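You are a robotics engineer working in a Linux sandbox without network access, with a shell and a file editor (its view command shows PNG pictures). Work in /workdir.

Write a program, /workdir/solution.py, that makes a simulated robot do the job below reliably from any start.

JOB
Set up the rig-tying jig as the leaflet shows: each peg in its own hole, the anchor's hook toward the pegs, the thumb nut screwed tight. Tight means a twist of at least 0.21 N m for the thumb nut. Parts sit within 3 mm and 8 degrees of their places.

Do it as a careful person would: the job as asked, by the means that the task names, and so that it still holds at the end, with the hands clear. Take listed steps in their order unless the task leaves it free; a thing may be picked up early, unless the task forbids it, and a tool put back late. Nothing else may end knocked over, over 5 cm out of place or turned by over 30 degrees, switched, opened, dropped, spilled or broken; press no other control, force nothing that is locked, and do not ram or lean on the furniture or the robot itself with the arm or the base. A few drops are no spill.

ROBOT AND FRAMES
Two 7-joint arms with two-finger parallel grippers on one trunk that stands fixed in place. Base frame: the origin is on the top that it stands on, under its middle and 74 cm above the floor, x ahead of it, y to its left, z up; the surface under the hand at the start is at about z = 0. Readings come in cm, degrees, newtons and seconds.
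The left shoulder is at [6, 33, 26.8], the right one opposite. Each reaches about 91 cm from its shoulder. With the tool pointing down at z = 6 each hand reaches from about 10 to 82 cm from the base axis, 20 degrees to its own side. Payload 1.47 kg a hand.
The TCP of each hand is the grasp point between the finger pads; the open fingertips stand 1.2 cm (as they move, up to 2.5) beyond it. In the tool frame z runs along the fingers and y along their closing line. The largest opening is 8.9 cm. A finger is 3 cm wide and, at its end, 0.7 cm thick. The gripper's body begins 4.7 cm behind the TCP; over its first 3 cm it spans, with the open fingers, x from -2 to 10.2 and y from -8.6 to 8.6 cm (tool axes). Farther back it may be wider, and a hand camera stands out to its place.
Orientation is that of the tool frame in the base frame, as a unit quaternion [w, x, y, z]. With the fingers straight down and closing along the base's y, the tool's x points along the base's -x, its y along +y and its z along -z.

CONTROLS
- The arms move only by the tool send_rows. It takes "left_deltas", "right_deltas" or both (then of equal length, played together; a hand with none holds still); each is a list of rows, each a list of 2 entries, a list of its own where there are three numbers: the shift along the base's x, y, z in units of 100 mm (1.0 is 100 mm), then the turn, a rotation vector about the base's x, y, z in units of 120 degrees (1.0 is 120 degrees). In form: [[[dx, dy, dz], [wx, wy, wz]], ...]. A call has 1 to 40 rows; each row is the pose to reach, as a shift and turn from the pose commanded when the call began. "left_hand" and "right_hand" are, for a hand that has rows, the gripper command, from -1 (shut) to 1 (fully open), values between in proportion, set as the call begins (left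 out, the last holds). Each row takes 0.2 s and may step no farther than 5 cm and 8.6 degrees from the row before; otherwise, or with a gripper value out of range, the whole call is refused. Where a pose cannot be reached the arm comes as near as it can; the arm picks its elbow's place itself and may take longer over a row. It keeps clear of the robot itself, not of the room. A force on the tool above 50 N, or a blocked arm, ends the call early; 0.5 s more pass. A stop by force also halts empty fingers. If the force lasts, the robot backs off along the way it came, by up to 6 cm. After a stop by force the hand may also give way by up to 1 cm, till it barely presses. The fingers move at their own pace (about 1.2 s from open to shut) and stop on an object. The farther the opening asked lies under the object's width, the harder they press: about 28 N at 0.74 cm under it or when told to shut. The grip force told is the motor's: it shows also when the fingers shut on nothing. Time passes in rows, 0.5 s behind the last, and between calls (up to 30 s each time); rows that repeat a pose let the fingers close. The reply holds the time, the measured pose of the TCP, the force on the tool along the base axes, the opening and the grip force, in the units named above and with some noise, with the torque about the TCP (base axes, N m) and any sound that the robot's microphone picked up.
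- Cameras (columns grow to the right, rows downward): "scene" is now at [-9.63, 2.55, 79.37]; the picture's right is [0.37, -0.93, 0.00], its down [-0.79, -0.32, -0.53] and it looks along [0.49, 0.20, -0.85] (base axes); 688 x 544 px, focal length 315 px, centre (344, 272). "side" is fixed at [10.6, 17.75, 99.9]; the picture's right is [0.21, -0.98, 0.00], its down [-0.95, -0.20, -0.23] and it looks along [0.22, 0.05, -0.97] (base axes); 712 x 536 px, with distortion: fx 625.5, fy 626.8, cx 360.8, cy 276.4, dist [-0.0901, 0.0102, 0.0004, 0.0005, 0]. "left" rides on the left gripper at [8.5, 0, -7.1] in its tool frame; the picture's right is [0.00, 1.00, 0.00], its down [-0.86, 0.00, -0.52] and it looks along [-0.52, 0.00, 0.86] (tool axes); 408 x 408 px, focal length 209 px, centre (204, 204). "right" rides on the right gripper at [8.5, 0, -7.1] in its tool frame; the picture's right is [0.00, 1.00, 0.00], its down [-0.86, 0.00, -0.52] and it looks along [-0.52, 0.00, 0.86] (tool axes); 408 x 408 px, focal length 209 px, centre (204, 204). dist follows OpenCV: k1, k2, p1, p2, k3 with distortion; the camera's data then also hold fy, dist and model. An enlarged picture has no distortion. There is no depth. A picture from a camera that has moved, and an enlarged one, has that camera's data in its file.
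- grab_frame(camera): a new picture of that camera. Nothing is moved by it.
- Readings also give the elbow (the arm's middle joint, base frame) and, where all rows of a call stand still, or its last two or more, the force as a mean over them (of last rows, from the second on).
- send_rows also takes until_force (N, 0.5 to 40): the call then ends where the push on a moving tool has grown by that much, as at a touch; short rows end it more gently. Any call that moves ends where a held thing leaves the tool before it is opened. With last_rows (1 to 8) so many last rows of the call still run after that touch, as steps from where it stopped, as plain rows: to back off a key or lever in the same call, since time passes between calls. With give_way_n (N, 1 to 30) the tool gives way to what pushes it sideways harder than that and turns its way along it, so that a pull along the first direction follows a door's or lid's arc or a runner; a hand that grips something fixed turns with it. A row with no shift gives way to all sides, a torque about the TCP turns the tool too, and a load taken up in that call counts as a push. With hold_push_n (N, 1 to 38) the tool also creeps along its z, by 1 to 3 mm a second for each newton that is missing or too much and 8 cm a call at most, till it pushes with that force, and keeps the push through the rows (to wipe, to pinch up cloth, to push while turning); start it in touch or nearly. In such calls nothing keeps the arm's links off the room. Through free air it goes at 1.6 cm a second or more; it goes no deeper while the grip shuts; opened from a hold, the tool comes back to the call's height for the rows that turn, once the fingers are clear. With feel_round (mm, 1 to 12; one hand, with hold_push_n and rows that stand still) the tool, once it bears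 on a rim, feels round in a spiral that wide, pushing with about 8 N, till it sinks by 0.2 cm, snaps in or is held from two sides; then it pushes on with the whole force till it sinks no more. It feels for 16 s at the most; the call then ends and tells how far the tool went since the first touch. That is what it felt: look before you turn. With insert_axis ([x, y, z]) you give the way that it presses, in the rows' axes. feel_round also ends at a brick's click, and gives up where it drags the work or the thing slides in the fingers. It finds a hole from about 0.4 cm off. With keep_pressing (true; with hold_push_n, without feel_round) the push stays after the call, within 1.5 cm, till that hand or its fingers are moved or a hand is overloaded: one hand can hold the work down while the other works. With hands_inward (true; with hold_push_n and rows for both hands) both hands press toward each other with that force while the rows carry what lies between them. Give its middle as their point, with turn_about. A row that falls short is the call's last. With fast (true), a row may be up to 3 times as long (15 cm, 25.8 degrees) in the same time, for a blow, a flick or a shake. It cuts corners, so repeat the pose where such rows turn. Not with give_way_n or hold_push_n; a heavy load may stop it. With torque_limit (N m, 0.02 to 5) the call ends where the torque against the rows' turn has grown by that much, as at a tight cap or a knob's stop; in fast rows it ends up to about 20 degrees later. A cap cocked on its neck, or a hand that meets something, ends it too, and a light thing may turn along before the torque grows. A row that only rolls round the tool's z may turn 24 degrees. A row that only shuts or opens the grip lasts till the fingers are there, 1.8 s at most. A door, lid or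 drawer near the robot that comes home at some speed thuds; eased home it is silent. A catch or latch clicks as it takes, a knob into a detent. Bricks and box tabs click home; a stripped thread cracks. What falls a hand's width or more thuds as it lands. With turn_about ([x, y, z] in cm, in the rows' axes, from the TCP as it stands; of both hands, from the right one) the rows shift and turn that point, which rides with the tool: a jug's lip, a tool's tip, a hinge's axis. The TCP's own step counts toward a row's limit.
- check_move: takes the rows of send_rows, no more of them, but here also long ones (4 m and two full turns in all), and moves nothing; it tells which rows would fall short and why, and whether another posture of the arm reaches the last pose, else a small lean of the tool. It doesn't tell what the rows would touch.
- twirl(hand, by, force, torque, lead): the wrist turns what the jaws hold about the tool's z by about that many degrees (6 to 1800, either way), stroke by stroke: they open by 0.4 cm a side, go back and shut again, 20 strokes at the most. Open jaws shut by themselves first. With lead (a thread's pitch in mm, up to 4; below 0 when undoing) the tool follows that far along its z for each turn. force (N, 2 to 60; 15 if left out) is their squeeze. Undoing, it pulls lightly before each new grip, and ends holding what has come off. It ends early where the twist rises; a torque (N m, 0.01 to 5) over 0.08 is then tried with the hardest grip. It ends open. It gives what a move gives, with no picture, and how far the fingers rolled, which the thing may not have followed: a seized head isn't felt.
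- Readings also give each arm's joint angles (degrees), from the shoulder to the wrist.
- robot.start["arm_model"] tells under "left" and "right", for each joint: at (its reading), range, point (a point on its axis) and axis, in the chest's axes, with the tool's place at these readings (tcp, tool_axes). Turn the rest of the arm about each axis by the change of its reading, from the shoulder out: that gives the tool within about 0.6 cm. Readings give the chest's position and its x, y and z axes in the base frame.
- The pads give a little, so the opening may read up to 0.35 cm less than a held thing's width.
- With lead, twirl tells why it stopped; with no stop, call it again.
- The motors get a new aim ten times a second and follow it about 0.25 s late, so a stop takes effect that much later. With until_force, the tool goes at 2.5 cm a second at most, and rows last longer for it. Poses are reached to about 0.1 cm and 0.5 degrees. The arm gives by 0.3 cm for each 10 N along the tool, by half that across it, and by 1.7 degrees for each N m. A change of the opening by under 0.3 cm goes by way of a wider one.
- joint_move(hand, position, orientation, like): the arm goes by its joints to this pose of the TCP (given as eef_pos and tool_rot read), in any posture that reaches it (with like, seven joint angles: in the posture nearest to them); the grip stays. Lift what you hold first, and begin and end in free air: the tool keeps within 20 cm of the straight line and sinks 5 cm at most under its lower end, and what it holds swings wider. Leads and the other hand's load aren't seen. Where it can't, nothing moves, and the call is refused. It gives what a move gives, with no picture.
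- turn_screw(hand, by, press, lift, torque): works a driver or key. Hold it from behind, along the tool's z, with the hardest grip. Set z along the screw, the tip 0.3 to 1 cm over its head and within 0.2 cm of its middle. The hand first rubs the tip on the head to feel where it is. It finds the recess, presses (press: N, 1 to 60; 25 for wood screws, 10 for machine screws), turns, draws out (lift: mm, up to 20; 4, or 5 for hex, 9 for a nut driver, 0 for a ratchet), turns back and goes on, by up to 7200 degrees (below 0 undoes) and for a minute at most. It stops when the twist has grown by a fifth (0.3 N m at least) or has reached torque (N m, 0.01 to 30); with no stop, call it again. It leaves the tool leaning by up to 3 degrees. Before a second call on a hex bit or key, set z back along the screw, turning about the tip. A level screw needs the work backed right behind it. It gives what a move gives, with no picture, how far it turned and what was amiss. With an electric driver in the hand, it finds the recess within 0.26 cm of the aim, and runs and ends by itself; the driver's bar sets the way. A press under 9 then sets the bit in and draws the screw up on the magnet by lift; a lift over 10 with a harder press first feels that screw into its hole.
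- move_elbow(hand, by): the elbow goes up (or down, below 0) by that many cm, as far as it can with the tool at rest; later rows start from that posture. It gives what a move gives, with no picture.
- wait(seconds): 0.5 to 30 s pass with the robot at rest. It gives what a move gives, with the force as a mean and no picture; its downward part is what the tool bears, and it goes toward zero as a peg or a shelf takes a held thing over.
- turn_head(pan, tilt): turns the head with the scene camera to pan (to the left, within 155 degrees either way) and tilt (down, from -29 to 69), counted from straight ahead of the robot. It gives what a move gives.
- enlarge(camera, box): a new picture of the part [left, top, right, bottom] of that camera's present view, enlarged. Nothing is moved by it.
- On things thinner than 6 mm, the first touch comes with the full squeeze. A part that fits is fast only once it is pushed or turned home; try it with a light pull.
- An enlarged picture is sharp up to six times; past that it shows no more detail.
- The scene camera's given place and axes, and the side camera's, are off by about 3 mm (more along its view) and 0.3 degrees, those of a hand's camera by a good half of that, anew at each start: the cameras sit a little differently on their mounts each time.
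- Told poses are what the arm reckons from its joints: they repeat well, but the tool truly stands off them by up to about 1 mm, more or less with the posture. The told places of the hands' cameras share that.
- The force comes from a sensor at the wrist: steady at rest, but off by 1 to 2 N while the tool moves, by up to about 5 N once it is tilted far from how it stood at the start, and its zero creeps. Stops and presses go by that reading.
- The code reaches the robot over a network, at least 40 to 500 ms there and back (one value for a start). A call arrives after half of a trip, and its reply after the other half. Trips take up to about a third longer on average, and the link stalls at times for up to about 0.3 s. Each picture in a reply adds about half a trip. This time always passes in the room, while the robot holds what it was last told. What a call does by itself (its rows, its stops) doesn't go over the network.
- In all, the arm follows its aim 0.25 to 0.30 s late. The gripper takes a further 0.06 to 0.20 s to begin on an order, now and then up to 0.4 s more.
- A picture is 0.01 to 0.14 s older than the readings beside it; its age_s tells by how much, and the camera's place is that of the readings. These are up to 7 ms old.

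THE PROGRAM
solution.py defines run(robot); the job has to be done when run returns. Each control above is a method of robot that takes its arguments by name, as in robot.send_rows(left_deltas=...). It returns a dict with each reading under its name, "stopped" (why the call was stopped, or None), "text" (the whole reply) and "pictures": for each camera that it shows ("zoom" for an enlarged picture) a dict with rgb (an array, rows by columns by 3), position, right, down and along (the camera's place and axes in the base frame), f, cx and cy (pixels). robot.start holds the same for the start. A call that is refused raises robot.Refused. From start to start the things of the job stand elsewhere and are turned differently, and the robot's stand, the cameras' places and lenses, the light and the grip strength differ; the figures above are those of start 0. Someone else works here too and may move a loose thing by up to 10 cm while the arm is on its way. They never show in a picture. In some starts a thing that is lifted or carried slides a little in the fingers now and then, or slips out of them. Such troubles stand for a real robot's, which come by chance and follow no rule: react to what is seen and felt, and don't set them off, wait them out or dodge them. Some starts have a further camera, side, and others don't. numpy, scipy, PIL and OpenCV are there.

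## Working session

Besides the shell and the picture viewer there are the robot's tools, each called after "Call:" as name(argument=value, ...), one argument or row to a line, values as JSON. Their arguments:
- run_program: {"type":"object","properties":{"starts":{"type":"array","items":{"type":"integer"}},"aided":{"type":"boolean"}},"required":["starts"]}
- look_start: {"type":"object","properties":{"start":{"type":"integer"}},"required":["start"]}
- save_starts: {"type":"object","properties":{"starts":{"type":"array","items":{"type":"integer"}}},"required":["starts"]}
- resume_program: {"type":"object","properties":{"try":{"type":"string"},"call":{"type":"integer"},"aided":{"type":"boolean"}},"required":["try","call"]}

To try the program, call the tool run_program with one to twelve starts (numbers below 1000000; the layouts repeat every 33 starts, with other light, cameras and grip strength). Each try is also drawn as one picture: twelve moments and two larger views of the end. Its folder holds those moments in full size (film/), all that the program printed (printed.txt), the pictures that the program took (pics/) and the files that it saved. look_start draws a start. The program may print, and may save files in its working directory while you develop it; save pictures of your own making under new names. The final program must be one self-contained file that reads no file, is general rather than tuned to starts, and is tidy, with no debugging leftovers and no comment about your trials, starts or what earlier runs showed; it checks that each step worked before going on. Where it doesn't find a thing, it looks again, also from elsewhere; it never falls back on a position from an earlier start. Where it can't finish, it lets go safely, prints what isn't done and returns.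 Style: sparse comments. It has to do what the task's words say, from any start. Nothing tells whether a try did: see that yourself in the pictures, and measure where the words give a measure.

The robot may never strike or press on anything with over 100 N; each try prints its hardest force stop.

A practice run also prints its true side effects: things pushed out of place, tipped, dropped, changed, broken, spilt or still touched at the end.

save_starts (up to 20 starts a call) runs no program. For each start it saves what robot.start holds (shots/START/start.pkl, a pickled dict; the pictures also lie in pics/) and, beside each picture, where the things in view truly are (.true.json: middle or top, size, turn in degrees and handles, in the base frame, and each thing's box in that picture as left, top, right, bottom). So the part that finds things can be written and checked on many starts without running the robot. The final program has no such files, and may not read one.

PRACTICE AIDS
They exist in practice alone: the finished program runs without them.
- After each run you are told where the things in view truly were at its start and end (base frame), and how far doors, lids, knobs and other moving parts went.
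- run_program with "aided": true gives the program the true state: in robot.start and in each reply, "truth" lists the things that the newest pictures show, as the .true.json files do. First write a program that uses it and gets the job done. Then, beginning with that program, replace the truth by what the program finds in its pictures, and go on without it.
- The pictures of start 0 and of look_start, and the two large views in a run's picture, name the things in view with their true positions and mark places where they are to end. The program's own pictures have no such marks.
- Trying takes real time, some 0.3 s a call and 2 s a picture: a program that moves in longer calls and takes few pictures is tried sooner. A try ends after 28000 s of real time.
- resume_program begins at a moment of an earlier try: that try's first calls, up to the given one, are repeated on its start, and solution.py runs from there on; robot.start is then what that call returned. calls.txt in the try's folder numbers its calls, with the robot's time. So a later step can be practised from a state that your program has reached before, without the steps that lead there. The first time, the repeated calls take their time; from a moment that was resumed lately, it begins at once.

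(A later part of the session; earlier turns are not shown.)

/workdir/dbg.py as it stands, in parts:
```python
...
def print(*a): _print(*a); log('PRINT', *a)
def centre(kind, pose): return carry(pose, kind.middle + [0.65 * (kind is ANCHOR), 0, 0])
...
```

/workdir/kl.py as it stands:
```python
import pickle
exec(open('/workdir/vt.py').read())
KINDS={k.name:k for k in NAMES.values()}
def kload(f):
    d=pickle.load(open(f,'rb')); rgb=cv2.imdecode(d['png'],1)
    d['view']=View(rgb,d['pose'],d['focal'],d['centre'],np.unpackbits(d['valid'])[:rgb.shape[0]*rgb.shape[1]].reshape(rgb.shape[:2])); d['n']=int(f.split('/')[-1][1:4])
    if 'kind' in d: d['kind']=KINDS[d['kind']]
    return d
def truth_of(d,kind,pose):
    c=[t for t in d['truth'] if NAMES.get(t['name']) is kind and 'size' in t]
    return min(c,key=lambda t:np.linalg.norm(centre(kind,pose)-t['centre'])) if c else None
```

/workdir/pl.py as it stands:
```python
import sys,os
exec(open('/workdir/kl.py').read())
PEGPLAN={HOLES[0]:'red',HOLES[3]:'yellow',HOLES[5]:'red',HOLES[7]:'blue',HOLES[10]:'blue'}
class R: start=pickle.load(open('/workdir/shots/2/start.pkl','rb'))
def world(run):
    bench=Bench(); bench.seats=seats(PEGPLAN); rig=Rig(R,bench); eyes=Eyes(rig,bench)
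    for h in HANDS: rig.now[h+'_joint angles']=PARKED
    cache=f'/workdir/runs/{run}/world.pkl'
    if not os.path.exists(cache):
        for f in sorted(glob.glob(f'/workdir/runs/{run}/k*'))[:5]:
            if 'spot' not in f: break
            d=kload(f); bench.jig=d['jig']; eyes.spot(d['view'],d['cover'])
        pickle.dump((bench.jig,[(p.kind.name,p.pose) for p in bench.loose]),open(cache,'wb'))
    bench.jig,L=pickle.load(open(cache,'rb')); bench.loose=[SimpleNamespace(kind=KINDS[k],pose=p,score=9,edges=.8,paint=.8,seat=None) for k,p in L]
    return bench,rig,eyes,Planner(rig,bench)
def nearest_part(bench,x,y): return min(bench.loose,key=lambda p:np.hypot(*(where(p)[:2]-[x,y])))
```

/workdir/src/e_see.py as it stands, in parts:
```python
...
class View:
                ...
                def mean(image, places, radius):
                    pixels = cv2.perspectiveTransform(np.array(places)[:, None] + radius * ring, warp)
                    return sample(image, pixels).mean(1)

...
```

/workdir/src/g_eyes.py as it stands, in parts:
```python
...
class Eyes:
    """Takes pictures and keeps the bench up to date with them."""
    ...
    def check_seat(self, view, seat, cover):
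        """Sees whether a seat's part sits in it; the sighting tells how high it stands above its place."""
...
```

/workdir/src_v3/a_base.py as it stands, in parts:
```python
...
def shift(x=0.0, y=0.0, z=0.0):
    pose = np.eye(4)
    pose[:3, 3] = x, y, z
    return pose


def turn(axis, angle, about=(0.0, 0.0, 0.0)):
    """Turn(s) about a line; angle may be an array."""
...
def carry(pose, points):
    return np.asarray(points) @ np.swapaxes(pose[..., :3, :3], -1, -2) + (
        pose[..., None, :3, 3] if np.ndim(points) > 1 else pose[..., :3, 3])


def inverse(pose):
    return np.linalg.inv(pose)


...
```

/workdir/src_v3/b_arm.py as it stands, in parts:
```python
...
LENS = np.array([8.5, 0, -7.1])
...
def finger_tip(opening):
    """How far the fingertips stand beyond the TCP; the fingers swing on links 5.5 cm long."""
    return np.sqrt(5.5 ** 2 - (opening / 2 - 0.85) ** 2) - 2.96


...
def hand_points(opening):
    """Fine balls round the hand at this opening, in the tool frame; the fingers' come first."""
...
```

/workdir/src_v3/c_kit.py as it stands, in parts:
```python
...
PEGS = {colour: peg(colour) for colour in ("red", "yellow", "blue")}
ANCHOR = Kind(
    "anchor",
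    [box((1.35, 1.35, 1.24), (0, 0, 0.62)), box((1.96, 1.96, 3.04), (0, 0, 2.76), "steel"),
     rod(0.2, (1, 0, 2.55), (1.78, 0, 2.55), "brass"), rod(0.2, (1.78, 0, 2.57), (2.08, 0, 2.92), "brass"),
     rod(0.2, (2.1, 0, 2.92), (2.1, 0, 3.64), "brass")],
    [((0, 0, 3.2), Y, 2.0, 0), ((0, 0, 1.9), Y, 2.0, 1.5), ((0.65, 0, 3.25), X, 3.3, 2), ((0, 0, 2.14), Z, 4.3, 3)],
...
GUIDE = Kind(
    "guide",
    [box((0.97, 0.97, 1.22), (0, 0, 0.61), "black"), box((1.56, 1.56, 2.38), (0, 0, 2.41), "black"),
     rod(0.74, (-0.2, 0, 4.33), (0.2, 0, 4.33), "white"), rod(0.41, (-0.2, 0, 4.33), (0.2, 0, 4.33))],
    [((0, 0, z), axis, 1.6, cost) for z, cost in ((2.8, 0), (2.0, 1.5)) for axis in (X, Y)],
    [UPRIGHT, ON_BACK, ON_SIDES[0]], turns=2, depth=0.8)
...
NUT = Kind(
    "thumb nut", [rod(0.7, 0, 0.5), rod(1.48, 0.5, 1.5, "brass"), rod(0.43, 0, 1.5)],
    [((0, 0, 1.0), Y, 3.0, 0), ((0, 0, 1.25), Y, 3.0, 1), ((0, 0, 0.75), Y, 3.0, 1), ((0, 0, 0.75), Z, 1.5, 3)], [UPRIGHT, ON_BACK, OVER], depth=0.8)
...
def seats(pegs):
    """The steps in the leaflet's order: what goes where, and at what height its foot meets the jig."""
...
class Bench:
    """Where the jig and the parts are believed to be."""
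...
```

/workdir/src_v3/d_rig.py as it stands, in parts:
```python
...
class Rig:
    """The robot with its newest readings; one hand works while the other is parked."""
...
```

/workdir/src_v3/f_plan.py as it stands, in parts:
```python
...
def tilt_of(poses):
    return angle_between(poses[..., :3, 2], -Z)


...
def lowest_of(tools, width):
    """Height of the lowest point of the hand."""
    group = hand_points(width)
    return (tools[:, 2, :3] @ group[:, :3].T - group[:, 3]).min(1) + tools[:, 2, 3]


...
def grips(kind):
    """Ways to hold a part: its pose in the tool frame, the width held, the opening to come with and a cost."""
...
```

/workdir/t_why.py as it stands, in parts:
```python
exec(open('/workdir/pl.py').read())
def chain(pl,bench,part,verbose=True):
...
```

View /workdir/v/a.png

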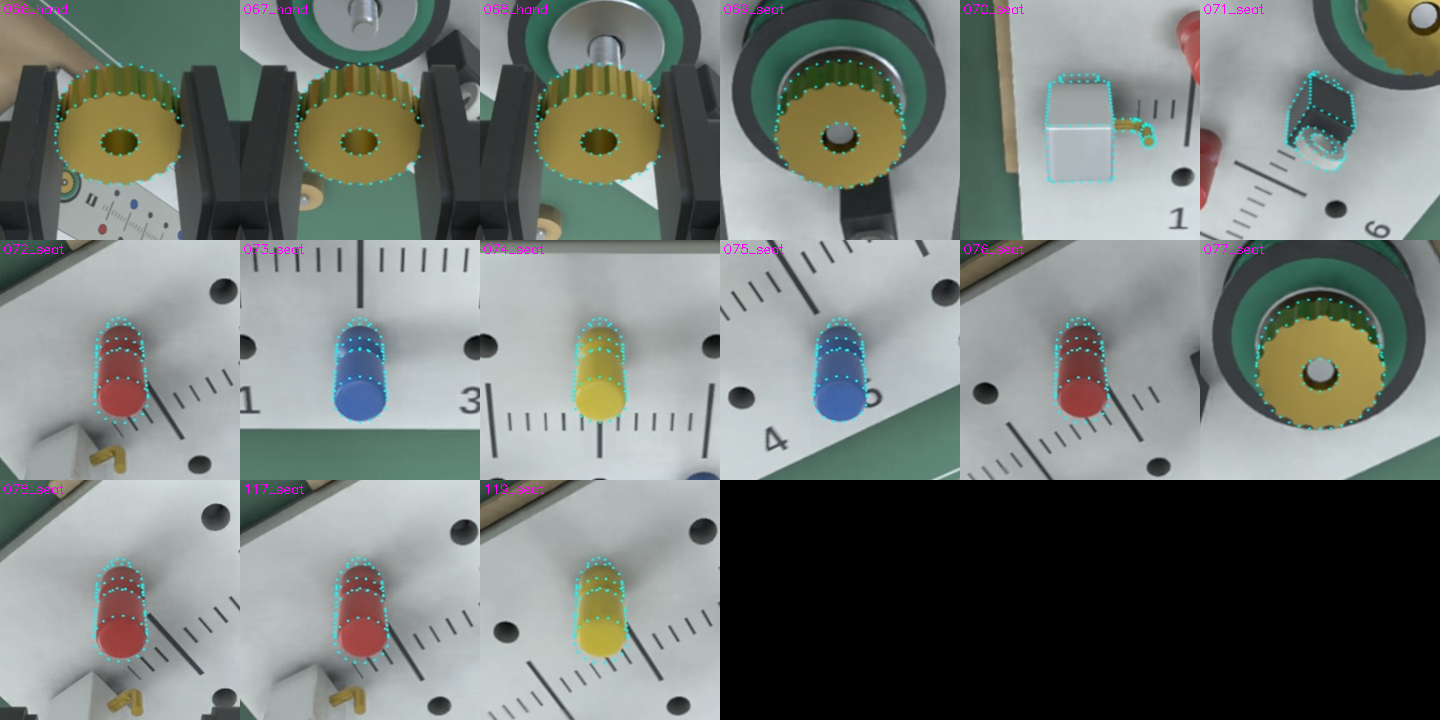

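```bash
cd /workdir && cat > t_marg.py <<'EOF'
exec(open('/workdir/pl.py').read())
k=PEGS['blue']
seatpose=shift(z=2.0)
for g in grips(k):
    if g.width!=1.4 or g.opening<2.5: continue
    tool=seatpose@inverse(g.pose); t=tilt_of(tool)
    if not 20<t<66: continue
    m=lowest_of(tool[None],1.4)[0]-3.2
    lying=shift(z=.7)@turn(Y,90)@k.twins@inverse(g.pose); i=np.abs(lying[:,2,1]).argmin() ; c=[j for j in range(24) if abs(lying[j,2,1])<.01 and tilt_of(lying[j])<66]
    if not c: continue
    m2=lowest_of(lying[c[:1]],3.0)[0]; m3=lowest_of(lying[c[:1]],1.4)[0]
    pin=min([carry(g.pose,p[0]) for p in k.pinches if p[2]==1.4],key=lambda q:abs(q[0]-g.aside))
    if m>-.05 and min(m2,m3)>0.03 and g.cost<4: print('pick %.0f place %.0f aside %.2f depth %.2f cost %.1f  margin place %.2f pick %.2f  cam z %.1f'%(tilt_of(lying[c[0]]),t,g.aside,finger_tip(1.4)-pin[2],g.cost,m,min(m2,m3),carry(tool,LENS)[2]), 'ball',hand_points(1.4)[(tool[2,:3]@hand_points(1.4)[:,:3].T-hand_points(1.4)[:,3]).argmin()])
EOF
python t_marg.py
cat > t_seat.py <<'EOF'
exec(open('/workdir/pl.py').read())
import collections
bench=Bench(); rig=Rig(R,bench); eyes=Eyes(rig,bench); res=collections.defaultdict(list)
fs=sorted(glob.glob('/workdir/runs/020*/k*seat.pkl')+glob.glob('/workdir/runs/014*/k*seat.pkl'))[int(sys.argv[1])::2]
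for f in fs:
    d=kload(f); k=d['kind']
    if k not in (ANCHOR,GUIDE,NUT,*PEGS.values()): continue
    bench.jig=d['jig']; bench.seats=seats(PEGPLAN); seat=min(bench.seats,key=lambda s:np.abs(s.pose-d['seat']).sum())
    for s in bench.seats[:bench.seats.index(seat)] if False else bench.seats:
        t=truth_of(d,s.kind,bench.jig@s.pose); s.filled=s is not seat and t is not None and np.linalg.norm(centre(s.kind,bench.jig@s.pose)-t['centre'])<.4
    t=truth_of(d,k,bench.jig@seat.pose); home=t is not None and np.linalg.norm(centre(k,bench.jig@seat.pose)-t['centre'])<.4
    try: r=eyes.check_seat(d['view'],seat,d['cover'])
    except Trouble as e: print(f,e); continue
    if home: res[k.name.split()[-1]].append((r.lift,r.edges,r.paint,r.score))
    if bool(r.home)!=home or (home and (r.edges<.58 or r.lift>.2)) or (not home and r.edges>.4): print(f[14:],k.name,'true',home,'said',r.home,'lift %.2f e %.2f p %.2f sc %.1f'%(r.lift,r.edges,r.paint,r.score))
for k,v in res.items(): v=np.array(v); print(k,len(v),'min',v.min(0),'mean',v.mean(0),'max',v.max(0))
EOF
python t_seat.py 0 > v/s1.txt & python t_seat.py 1 > v/s2.txt; wait; cat v/s1.txt v/s2.txt
```

```text
pick 60 place 30 aside -1.00 depth 0.50 cost 2.1  margin place 0.90 pick 0.06  cam z 8.9 ball [1.25 1.05 2.19 0.35]
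pick 60 place 30 aside -1.00 depth 0.35 cost 2.6  margin place 1.03 pick 0.13  cam z 9.0 ball [1.25 1.05 2.19 0.35]
pick 45 place 45 aside -1.00 depth 0.50 cost 2.1  margin place 0.45 pick 0.07  cam z 5.4 ball [1.25 1.05 2.19 0.35]
pick 45 place 45 aside -1.00 depth 0.35 cost 2.6  margin place 0.56 pick 0.17  cam z 5.6 ball [1.25 1.05 2.19 0.35]
pick 30 place 60 aside 0.70 depth 0.35 cost 2.5  margin place 0.46 pick 0.08  cam z 17.1 ball [-1.25  1.05  2.19  0.35]
pick 30 place 60 aside 1.00 depth 0.50 cost 2.1  margin place 0.13 pick 0.10  cam z 16.8 ball [-1.25  1.05  2.19  0.35]
pick 30 place 60 aside 1.00 depth 0.35 cost 2.6  margin place 0.20 pick 0.23  cam z 16.8 ball [-1.25  1.05  2.19  0.35]
pick 45 place 45 aside 1.00 depth 0.50 cost 2.1  margin place 0.45 pick 0.07  cam z 17.5 ball [-1.25  1.05  2.19  0.35]
pick 45 place 45 aside 1.00 depth 0.35 cost 2.6  margin place 0.56 pick 0.17  cam z 17.6 ball [-1.25  1.05  2.19  0.35]
014_start10/k055_seat.pkl anchor true False said False lift -0.01 e 0.75 p 0.35 sc 8.8
014_start10/k064_seat.pkl anchor true False said False lift -0.22 e 0.79 p 0.39 sc 7.7
014_start10/k072_seat.pkl anchor true False said False lift -0.13 e 0.70 p 0.33 sc 6.5
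020_start47/k072_seat.pkl red peg true True said False lift 0.54 e 0.53 p 0.65 sc 4.5
020_start47/k074_seat.pkl yellow peg true True said True lift 0.23 e 0.58 p 0.65 sc 5.2
020_start47/k076_seat.pkl red peg true True said False lift 0.15 e 0.46 p 0.74 sc 4.0
020_start47/k078_seat.pkl red peg true True said False lift 0.35 e 0.56 p 0.76 sc 5.4
020_start47/k084_seat.pkl red peg true True said False lift -0.18 e 0.38 p 0.67 sc 2.2
020_start47/k089_seat.pkl red peg true True said False lift 0.45 e 0.58 p 0.66 sc 5.2
020_start47/k091_seat.pkl yellow peg true True said True lift -0.01 e 0.53 p 0.72 sc 4.9
020_start47/k093_seat.pkl red peg true True said False lift 0.12 e 0.48 p 0.73 sc 4.2
020_start47/k095_seat.pkl red peg true True said False lift 0.41 e 0.54 p 0.74 sc 5.1
020_start47/k108_seat.pkl red peg true True said True lift 0.10 e 0.50 p 0.75 sc 4.6
020_start47/k117_seat.pkl red peg true True said False lift 0.50 e 0.51 p 0.66 sc 4.3
020_start47/k119_seat.pkl yellow peg true True said False lift 0.10 e 0.45 p 0.72 sc 3.7
020_start47/k121_seat.pkl red peg true True said True lift 0.09 e 0.55 p 0.75 sc 5.2
guide 21 min [-0.14  0.72  0.37  7.29] mean [-0.06  0.83  0.48  9.46] max [ 0.05  0.93  0.64 13.98]
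peg 97 min [-0.26  0.38  0.45  2.22] mean [-0.11  0.72  0.78  6.94] max [0.54 0.88 0.93 8.84]
anchor 18 min [-0.21  0.63  0.21  3.48] mean [-0.11  0.72  0.4   6.82] max [-0.02  0.82  0.57 10.43]
nut 22 min [-0.17  0.67  0.71  9.26] mean [ 0.02  0.74  0.79 10.52] max [ 0.11  0.79  0.83 11.46]
014_start10/k052_seat.pkl anchor true False said False lift -0.11 e 0.78 p 0.35 sc 5.4
014_start10/k058_seat.pkl anchor true False said False lift -0.08 e 0.77 p 0.35 sc 7.7
014_start10/k067_seat.pkl anchor true False said False lift -0.02 e 0.75 p 0.32 sc 7.6
020_start4/k068_seat.pkl anchor true True said True lift -0.09 e 0.51 p 0.40 sc 3.6
020_start42/k083_seat.pkl thumb nut true True said False lift -0.01 e 0.49 p 0.76 sc 6.3
020_start47/k083_seat.pkl red peg true True said True lift 0.13 e 0.53 p 0.76 sc 5.1
anchor 23 min [-0.43  0.51  0.23  3.44] mean [-0.11  0.74  0.44  7.5 ] max [ 0.17  0.82  0.59 10.24]
peg 99 min [-0.35  0.53  0.44  5.11] mean [-0.17  0.75  0.8   7.4 ] max [0.18 0.92 0.91 9.43]
nut 14 min [-0.06  0.49  0.75  6.26] mean [ 0.01  0.73  0.78 10.24] max [ 0.06  0.82  0.82 11.6 ]
guide 19 min [-0.14  0.71  0.39  6.96] mean [-0.04  0.81  0.48  9.22] max [ 0.07  0.93  0.61 11.76]
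```

```bash
cd /workdir && ls && wc -l src/*.py && cat src/a_base.py src/b_arm.py
```

```text
build.py
dbg.py
ds.py
fl.sh
k0.py
kl.py
km.py
lg.sh
m1.py
m2.py
meas.py
mk_probe.py
mk_probe2.py
mont.py
p_data.py
p_lim.py
p_phys.py
pics
pl.py
probe_base.py
probe_jm.py
probe_lib.py
runs
shots
sl.sh
sm.py
solution.py
src
src_v1
src_v2
src_v3
start0
summ.py
t_arm.py
t_base.py
t_base2.py
t_base3.py
t_base4.py
t_cal.py
t_close.py
t_dbg.py
t_dim.py
t_dist.py
t_gap.py
t_h3.py
t_hand.py
t_hand2.py
t_jm.py
t_jm2.py
t_leaf.py
t_lim.py
t_lim2.py
t_lim3.py
t_map.py
t_marg.py
t_near.py
t_park.py
t_push.py
t_r3.py
t_ref.py
t_ref2.py
t_seat.py
t_slip.py
t_spot.py
t_syn.py
t_syn2.py
t_why.py
t_why2.py
tile.py
top.py
v
vt.py
   158 src/a_base.py
   131 src/b_arm.py
   245 src/c_kit.py
   205 src/d_rig.py
   400 src/e_see.py
   226 src/f_plan.py
   240 src/g_eyes.py
   329 src/h_job.py
  1934 total
"""Sets up the rig-tying jig after its leaflet. Lengths in cm, angles in degrees, poses as 4x4 matrices."""
import copy
import heapq
import itertools
from collections import Counter
from contextlib import suppress
from functools import cache, cached_property
from types import SimpleNamespace

import cv2
import numpy as np
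from numpy.lib.stride_tricks import sliding_window_view
from scipy.sparse import csr_matrix
from scipy.spatial.transform import Rotation

X, Y, Z = np.eye(3)
HANDS = ("left", "right")


class Trouble(Exception):
    """A step did not work out; it may be tried again."""


class Impasse(Trouble):
    """A move can't be made that way."""


# ---------------------------------------------------------------- geometry

def unit(v):
    return v / np.maximum(np.linalg.norm(v, axis=-1, keepdims=True), 1e-12)


def shift(x=0.0, y=0.0, z=0.0):
    pose = np.eye(4)
    pose[:3, 3] = x, y, z
    return pose


def turn(axis, angle, about=(0.0, 0.0, 0.0)):
    """Turn(s) about a line; angle may be an array."""
    a = np.radians(np.asarray(angle, float))[..., None, None]
    k = np.cross(np.eye(3), axis)
    rot = np.eye(3) + np.sin(a) * k + (1 - np.cos(a)) * (k @ k)
    pose = np.zeros(rot.shape[:-2] + (4, 4))
    pose[..., :3, :3], pose[..., :3, 3], pose[..., 3, 3] = rot, about - rot @ about, 1
    return pose


def frame(point, z, x):
    """The pose at point with this z axis and its x axis as near to x as can be."""
    z = unit(np.asarray(z, float))
    y = unit(np.cross(z, x))
    pose = np.eye(4)
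    pose[:3] = np.column_stack([np.cross(y, z), y, z, point])
    return pose


def nudge(pose, step, about):
    """Shifts a pose by step[:3] and turns it about a point by the vector step[3:] (radians)."""
    move = np.eye(4)
    move[:3, :3] = Rotation.from_rotvec(step[3:6]).as_matrix()
    move[:3, 3] = about - move[:3, :3] @ about + step[:3]
    return move @ pose


def carry(pose, points):
    return np.asarray(points) @ np.swapaxes(pose[..., :3, :3], -1, -2) + (
        pose[..., None, :3, 3] if np.ndim(points) > 1 else pose[..., :3, 3])


def inverse(pose):
    return np.linalg.inv(pose)


def angle_between(a, b):
    return np.degrees(np.arccos(np.clip(np.sum(unit(a) * unit(b), -1), -1, 1)))


def turn_between(a, b):
    return Rotation.from_matrix(b[:3, :3] @ a[:3, :3].T).as_rotvec(degrees=True)


def apart(a, b):
    """Distance and angle between two poses."""
    return np.array([np.linalg.norm(a[:3, 3] - b[:3, 3]), np.linalg.norm(turn_between(a, b))])


def heading(v):
    return np.degrees(np.arctan2(v[..., 1], v[..., 0]))


def wrap(angle, period=360.0):
    return (angle + period / 2) % period - period / 2


def balls(start, end, radius, count):
    return np.column_stack([np.linspace(start, end, count), np.full(count, radius)])


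DOWN = turn(Y, 180)


def box(size, middle, paint=None):
    return SimpleNamespace(pose=shift(*middle), half=np.array(size) / 2, round=False, paint=paint)


def rod(radius, start, end, paint=None):
    """A cylinder between two points, or between two heights on the z axis."""
    start, end = (np.array(p, float) if np.ndim(p) else p * Z for p in (start, end))
    half = np.array([radius, radius, np.linalg.norm(end - start) / 2])
    return SimpleNamespace(pose=frame((start + end) / 2, end - start, [1, 0.01, 0.01]), half=half, round=True, paint=paint)


def moved(solids, pose):
    return [SimpleNamespace(**{**vars(solid), "pose": pose @ solid.pose}) for solid in solids]


def distance(solid, points):
    """Signed distance from a solid."""
    local = (points - solid.pose[:3, 3]) @ solid.pose[:3, :3]
    if solid.round:
        out = np.stack([np.hypot(local[..., 0], local[..., 1]), np.abs(local[..., 2])], -1) - solid.half[1:]
    else:
        out = np.abs(local) - solid.half
    return np.linalg.norm(np.maximum(out, 0), axis=-1) + np.minimum(out.max(-1), 0)


def solid_gap(group, solids, enough=3.0):
    """Least gap between each set of balls (..., n, 4) and the solids, told up to enough."""
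    flat = group.reshape(-1, 4)
    gap = np.full(len(flat), enough)
    for solid in solids:
        extent = np.abs(solid.pose[:3, :3]) @ solid.half + enough
        near = np.flatnonzero(flat[:, 2] - flat[:, 3] < solid.pose[2, 3] + extent[2])
        near = near[(np.abs(flat[near, :2] - solid.pose[:2, 3]) < extent[:2] + flat[near, 3:]).all(1)]
        gap[near] = np.minimum(gap[near], distance(solid, flat[near, :3]) - flat[near, 3])
    return gap.reshape(group.shape[:-1]).min(-1)


def hidden(points, eye, solids, skin=0.02):
    """Which points lie in or behind a solid, seen from eye (one place, or one for each point)."""
    covered = np.zeros(points.shape[:-1], bool)
    for solid in solids:
        start = (points - solid.pose[:3, 3]) @ solid.pose[:3, :3]
        way = (eye - points) @ solid.pose[:3, :3] + 1e-9
        half = solid.half - skin
        first, second = (-half - start) / way, (half - start) / way
        enter, leave = np.minimum(first, second), np.maximum(first, second)
        if solid.round:
            a = np.sum(way[..., :2] ** 2, -1)
            b = np.sum(way[..., :2] * start[..., :2], -1) / a
            root = np.sqrt(np.maximum(b * b - (np.sum(start[..., :2] ** 2, -1) - half[0] ** 2) / a, 0))
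            enter[..., 0], leave[..., 0] = -b - root, -b + root
        covered |= np.maximum(enter.max(-1), 0) < np.minimum(leave.min(-1), 1)
    return covered


# ---------------------------------------------------------------- the robot's body

HOME = np.array([0.0, 0, 0, 90, 0, 90, 0])
# Balls (x, y, z, radius) round the right arm's links in the posture HOME, from its shoulder.
LINK_BALLS = (
    np.array([[0, 0, -26.8, 6.4], [0, 0, -23, 5.7], [0, 0, -19, 5.2], [0, 0, -15.5, 4.8], [0, 0, -12, 4.5]]),
    np.vstack([balls([0, -1, -8], [0, -2.5, 0], 4.8, 3), [[0, 2.5, 0, 4.8]]]),
    np.vstack([balls([0, 5, 0], [0, 8.5, 0], 4.9, 2), balls([0, 8.5, 4], [0, 8.5, 12], 4.7, 3),
               balls([0, 5, 12.5], [0, 0, 12.5], 4.8, 2), [[0, 0, 17, 4.7]]]),
    np.vstack([balls([0.5, 0.5, 21.5], [5.2, 3, 29.3], 4.6, 3), [[5.2, -1.5, 29.3, 4.5]]]),
    np.vstack([balls([5.2, -6.5, 29.3], [13, -7, 37], 4.4, 3), balls([14.5, -3, 37], [16, 1.5, 37], 4.5, 2),
               [[22, 0, 37, 4.3]]]),
    np.vstack([balls([26, 0, 37], [29, 0, 37], 4.3, 2), balls([31, -5, 37], [39.5, -7, 37], 3.6, 3)]),
    np.vstack([[[39.5, -1, 37, 3.9], [43, 0, 37, 4.3]], balls([47.1, 0, 38.5], [47.1, 0, 32], 4.1, 3)]),
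)
MAST = np.vstack([[[0, 0, 0, 5.2], [0, 0, 4, 4.5], [4, 0, 9, 3.2]], balls([-1, 0, 9], [-8, 0, 75], 3.0, 18)])
# The space round an arm's foot from which the robot keeps a hand.
POST = rod(7.7, (1.2, 0, -5), (1.2, 0, 40))
# Coarse balls round the hand, in the tool frame.
HAND_BALLS = np.vstack([
    [[0, 0, -16.5, 4.1], [8.9, 0, -8.2, 2.4], [5.5, 0, -10.5, 1.5], [-4.5, 0, -10, 2.7]],
    balls([0, -2, -12.5], [0, 2, -12.5], 3.8, 2), balls([0, -2.8, -7.8], [0, 2.8, -7.8], 3.6, 3),
    balls([0, -5.8, -5], [0, 5.8, -5], 1.7, 2), balls([0, -2.6, -2.5], [0, 2.6, -2.5], 2.0, 2),
    balls([0, -1.6, 0.9], [0, 1.6, 0.9], 1.9, 2)])
LENS = np.array([8.5, 0, -7.1])
FULL_OPENING = 8.9


def finger_tip(opening):
    """How far the fingertips stand beyond the TCP; the fingers swing on links 5.5 cm long."""
    return np.sqrt(5.5 ** 2 - (opening / 2 - 0.85) ** 2) - 2.96


@cache
def hand_points(opening):
    """Fine balls round the hand at this opening, in the tool frame; the fingers' come first."""
    tip, inner = finger_tip(opening), opening / 2
    finger = [[x, inner + 0.35, tip - z, 0.35] for x in np.linspace(-1.25, 1.25, 5) for z in (0.35, 1, 1.8, 2.7, 3.6)]
    finger += [[x, inner + 0.9, tip - z, 0.45] for x in (-0.4, 0.4) for z in (1.2, 2, 3, 4)]
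    finger += [[x, inner + 1.1, tip - 4.6, 0.7] for x in (-0.8, 0.8)]
    finger += [[0, inner + 1.1 + y, tip - 4.6 - z, 0.9] for y, z in ((1, 1), (2.2, 2), (3.3, 2.8))]
    finger = np.array(finger)
    body = [[x, y, -5.9, 1.2] for x in (-1.5, 1.5) for y in np.linspace(-4.2, 4.2, 5)]
    body += [[x, y, z, 0.5] for x, z in ((7.6, -7.9), (9.4, -7.2), (10.2, -8.6)) for y in (-0.9, 0.9)]
    body += [[-5.2, y, z, 0.5] for y in (-1.4, 1.4) for z in (-8.7, -11.4)]
    return np.vstack([finger, finger * [1, -1, 1, 1], body, HAND_BALLS[[0, 2, 4, 5, 6, 7, 8]]])


def ball_gap(a, b):
    """Least gap between the sets of balls a (..., n, 4) and b (..., m, 4)."""
    apart = np.linalg.norm(a[..., :, None, :3] - b[..., None, :, :3], axis=-1)
    return (apart - a[..., :, None, 3] - b[..., None, :, 3]).min((-1, -2))


def carry_balls(pose, group):
    centres = carry(pose, group[:, :3])
    return np.concatenate([centres, np.broadcast_to(group[:, 3:], centres.shape[:-1] + (1,))], -1)


class Arm:
    """Kinematics and shape of one arm."""

    def __init__(self, start, hand):
        model = start["arm_model"][hand]
        self.range = np.array(model["range"])
        self.axis = unit(np.array(model["axis"]))
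        self.point = np.array(model["point"]) + start["chest position"]
        tool = frame(np.add(model["tcp"], start["chest position"]), model["tool_axes"][2], model["tool_axes"][0])
        links = self.links(2 * HOME - model["at"])
        self.axis = np.array([link[:3, :3] @ a for link, a in zip(links, self.axis)])
        self.point = np.array([carry(link, p) for link, p in zip(links, self.point)])
        self.tool = links[7] @ tool
        self.shoulder = self.point[1]
        self.side = 1 if hand == "right" else -1
        self.shape = [group * [1, self.side, 1, 1] + np.append(self.shoulder, 0) for group in LINK_BALLS]
        self.shape.append(carry_balls(self.tool, HAND_BALLS))

    def links(self, joints):
        moved = [np.broadcast_to(np.eye(4), np.shape(joints)[:-1] + (4, 4))]
        for i in range(7):
            moved.append(moved[-1] @ turn(self.axis[i], joints[..., i] - HOME[i], self.point[i]))
        return moved

    def pose(self, joints):
        return self.links(joints)[7] @ self.tool

    def body(self, joints):
        return [carry_balls(link, group) for link, group in zip(self.links(joints), self.shape)]

    def slack(self, joints):
        return np.minimum(joints - self.range[:, 0], self.range[:, 1] - joints).min(-1)

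    def postures(self, pose, rolls=np.arange(-168.0, 169, 6)):
        """All joint angles that give this tool pose, at these angles of the last joint."""
        sixth = pose @ inverse(self.tool) @ turn(self.axis[6], -rolls, self.point[6])
        wrist = carry(sixth, self.point[5]) - self.shoulder
        upper, fore = (self.point[3] - self.shoulder)[::2], (self.point[5] - self.point[3])[::2]
        a, b = np.linalg.norm(upper), np.linalg.norm(fore)
        bend = (np.sum(wrist ** 2, -1) - a * a - b * b) / (2 * a * b)
        elbow = np.degrees(np.arccos(np.clip(bend, -1, 1)) - np.arccos(upper @ fore / a / b))
        fourth = turn(self.axis[3], elbow, self.point[3])
        reach, along = unit(carry(fourth, self.point[5]) - self.shoulder), unit(wrist)
        forearm = fourth[:, :3, :3] @ X
        c = np.sum(forearm * reach, -1)
        normal = unit(forearm - c[:, None] * reach)
        hinge = sixth[:, :3, :3] @ Y
        lean = np.sum(hinge * along, -1)
        first = unit(hinge - lean[:, None] * along)
        swivel = -c * lean / np.sqrt(np.maximum((1 - c * c) * (1 - lean * lean), 1e-12))
        valid = (np.abs(bend) < 1) & (np.abs(swivel) < 1)
        found = []
        for way, flip in itertools.product((1, -1), repeat=2):
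            n = swivel[:, None] * first + way * np.sqrt(np.maximum(1 - swivel ** 2, 0))[:, None] * np.cross(along, first)
            third = np.stack([along, n, np.cross(along, n)], -1) @ np.stack([reach, normal, np.cross(reach, normal)], -2)
            rest = np.swapaxes(third @ fourth[:, :3, :3], 1, 2) @ sixth[:, :3, :3]
            joints = np.degrees(np.column_stack([
                self.side * np.arctan2(flip * third[:, 1, 2], flip * third[:, 0, 2]),
                flip * np.arccos(np.clip(third[:, 2, 2], -1, 1)),
                self.side * np.arctan2(flip * third[:, 2, 1], -flip * third[:, 2, 0]), np.radians(elbow),
                self.side * np.arctan2(rest[:, 2, 1], rest[:, 1, 1]), np.arctan2(rest[:, 0, 2], rest[:, 0, 0]),
                np.radians(rolls)])) + HOME * [1, 1, 1, 1, 1, 1, 0]
            joints[:, 5] = wrap(joints[:, 5])
            found.append(joints[valid & (self.slack(joints) > 0)])
        return np.vstack(found)

    def own_gap(self, body):
        trunk = np.concatenate(body[:3], -2)
        gaps = [ball_gap(np.concatenate(body[5:], -2), trunk), ball_gap(np.concatenate(body[6:], -2), body[3]),
                ball_gap(body[7], body[4]), ball_gap(np.concatenate(body[3:5], -2), np.concatenate(body[:2], -2)),
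                ball_gap(body[7][..., 1:, :], body[5]) + 1.5, ball_gap(body[2][..., 2:, :], body[0]) + 1.5]
        return np.min(gaps, 0)
```

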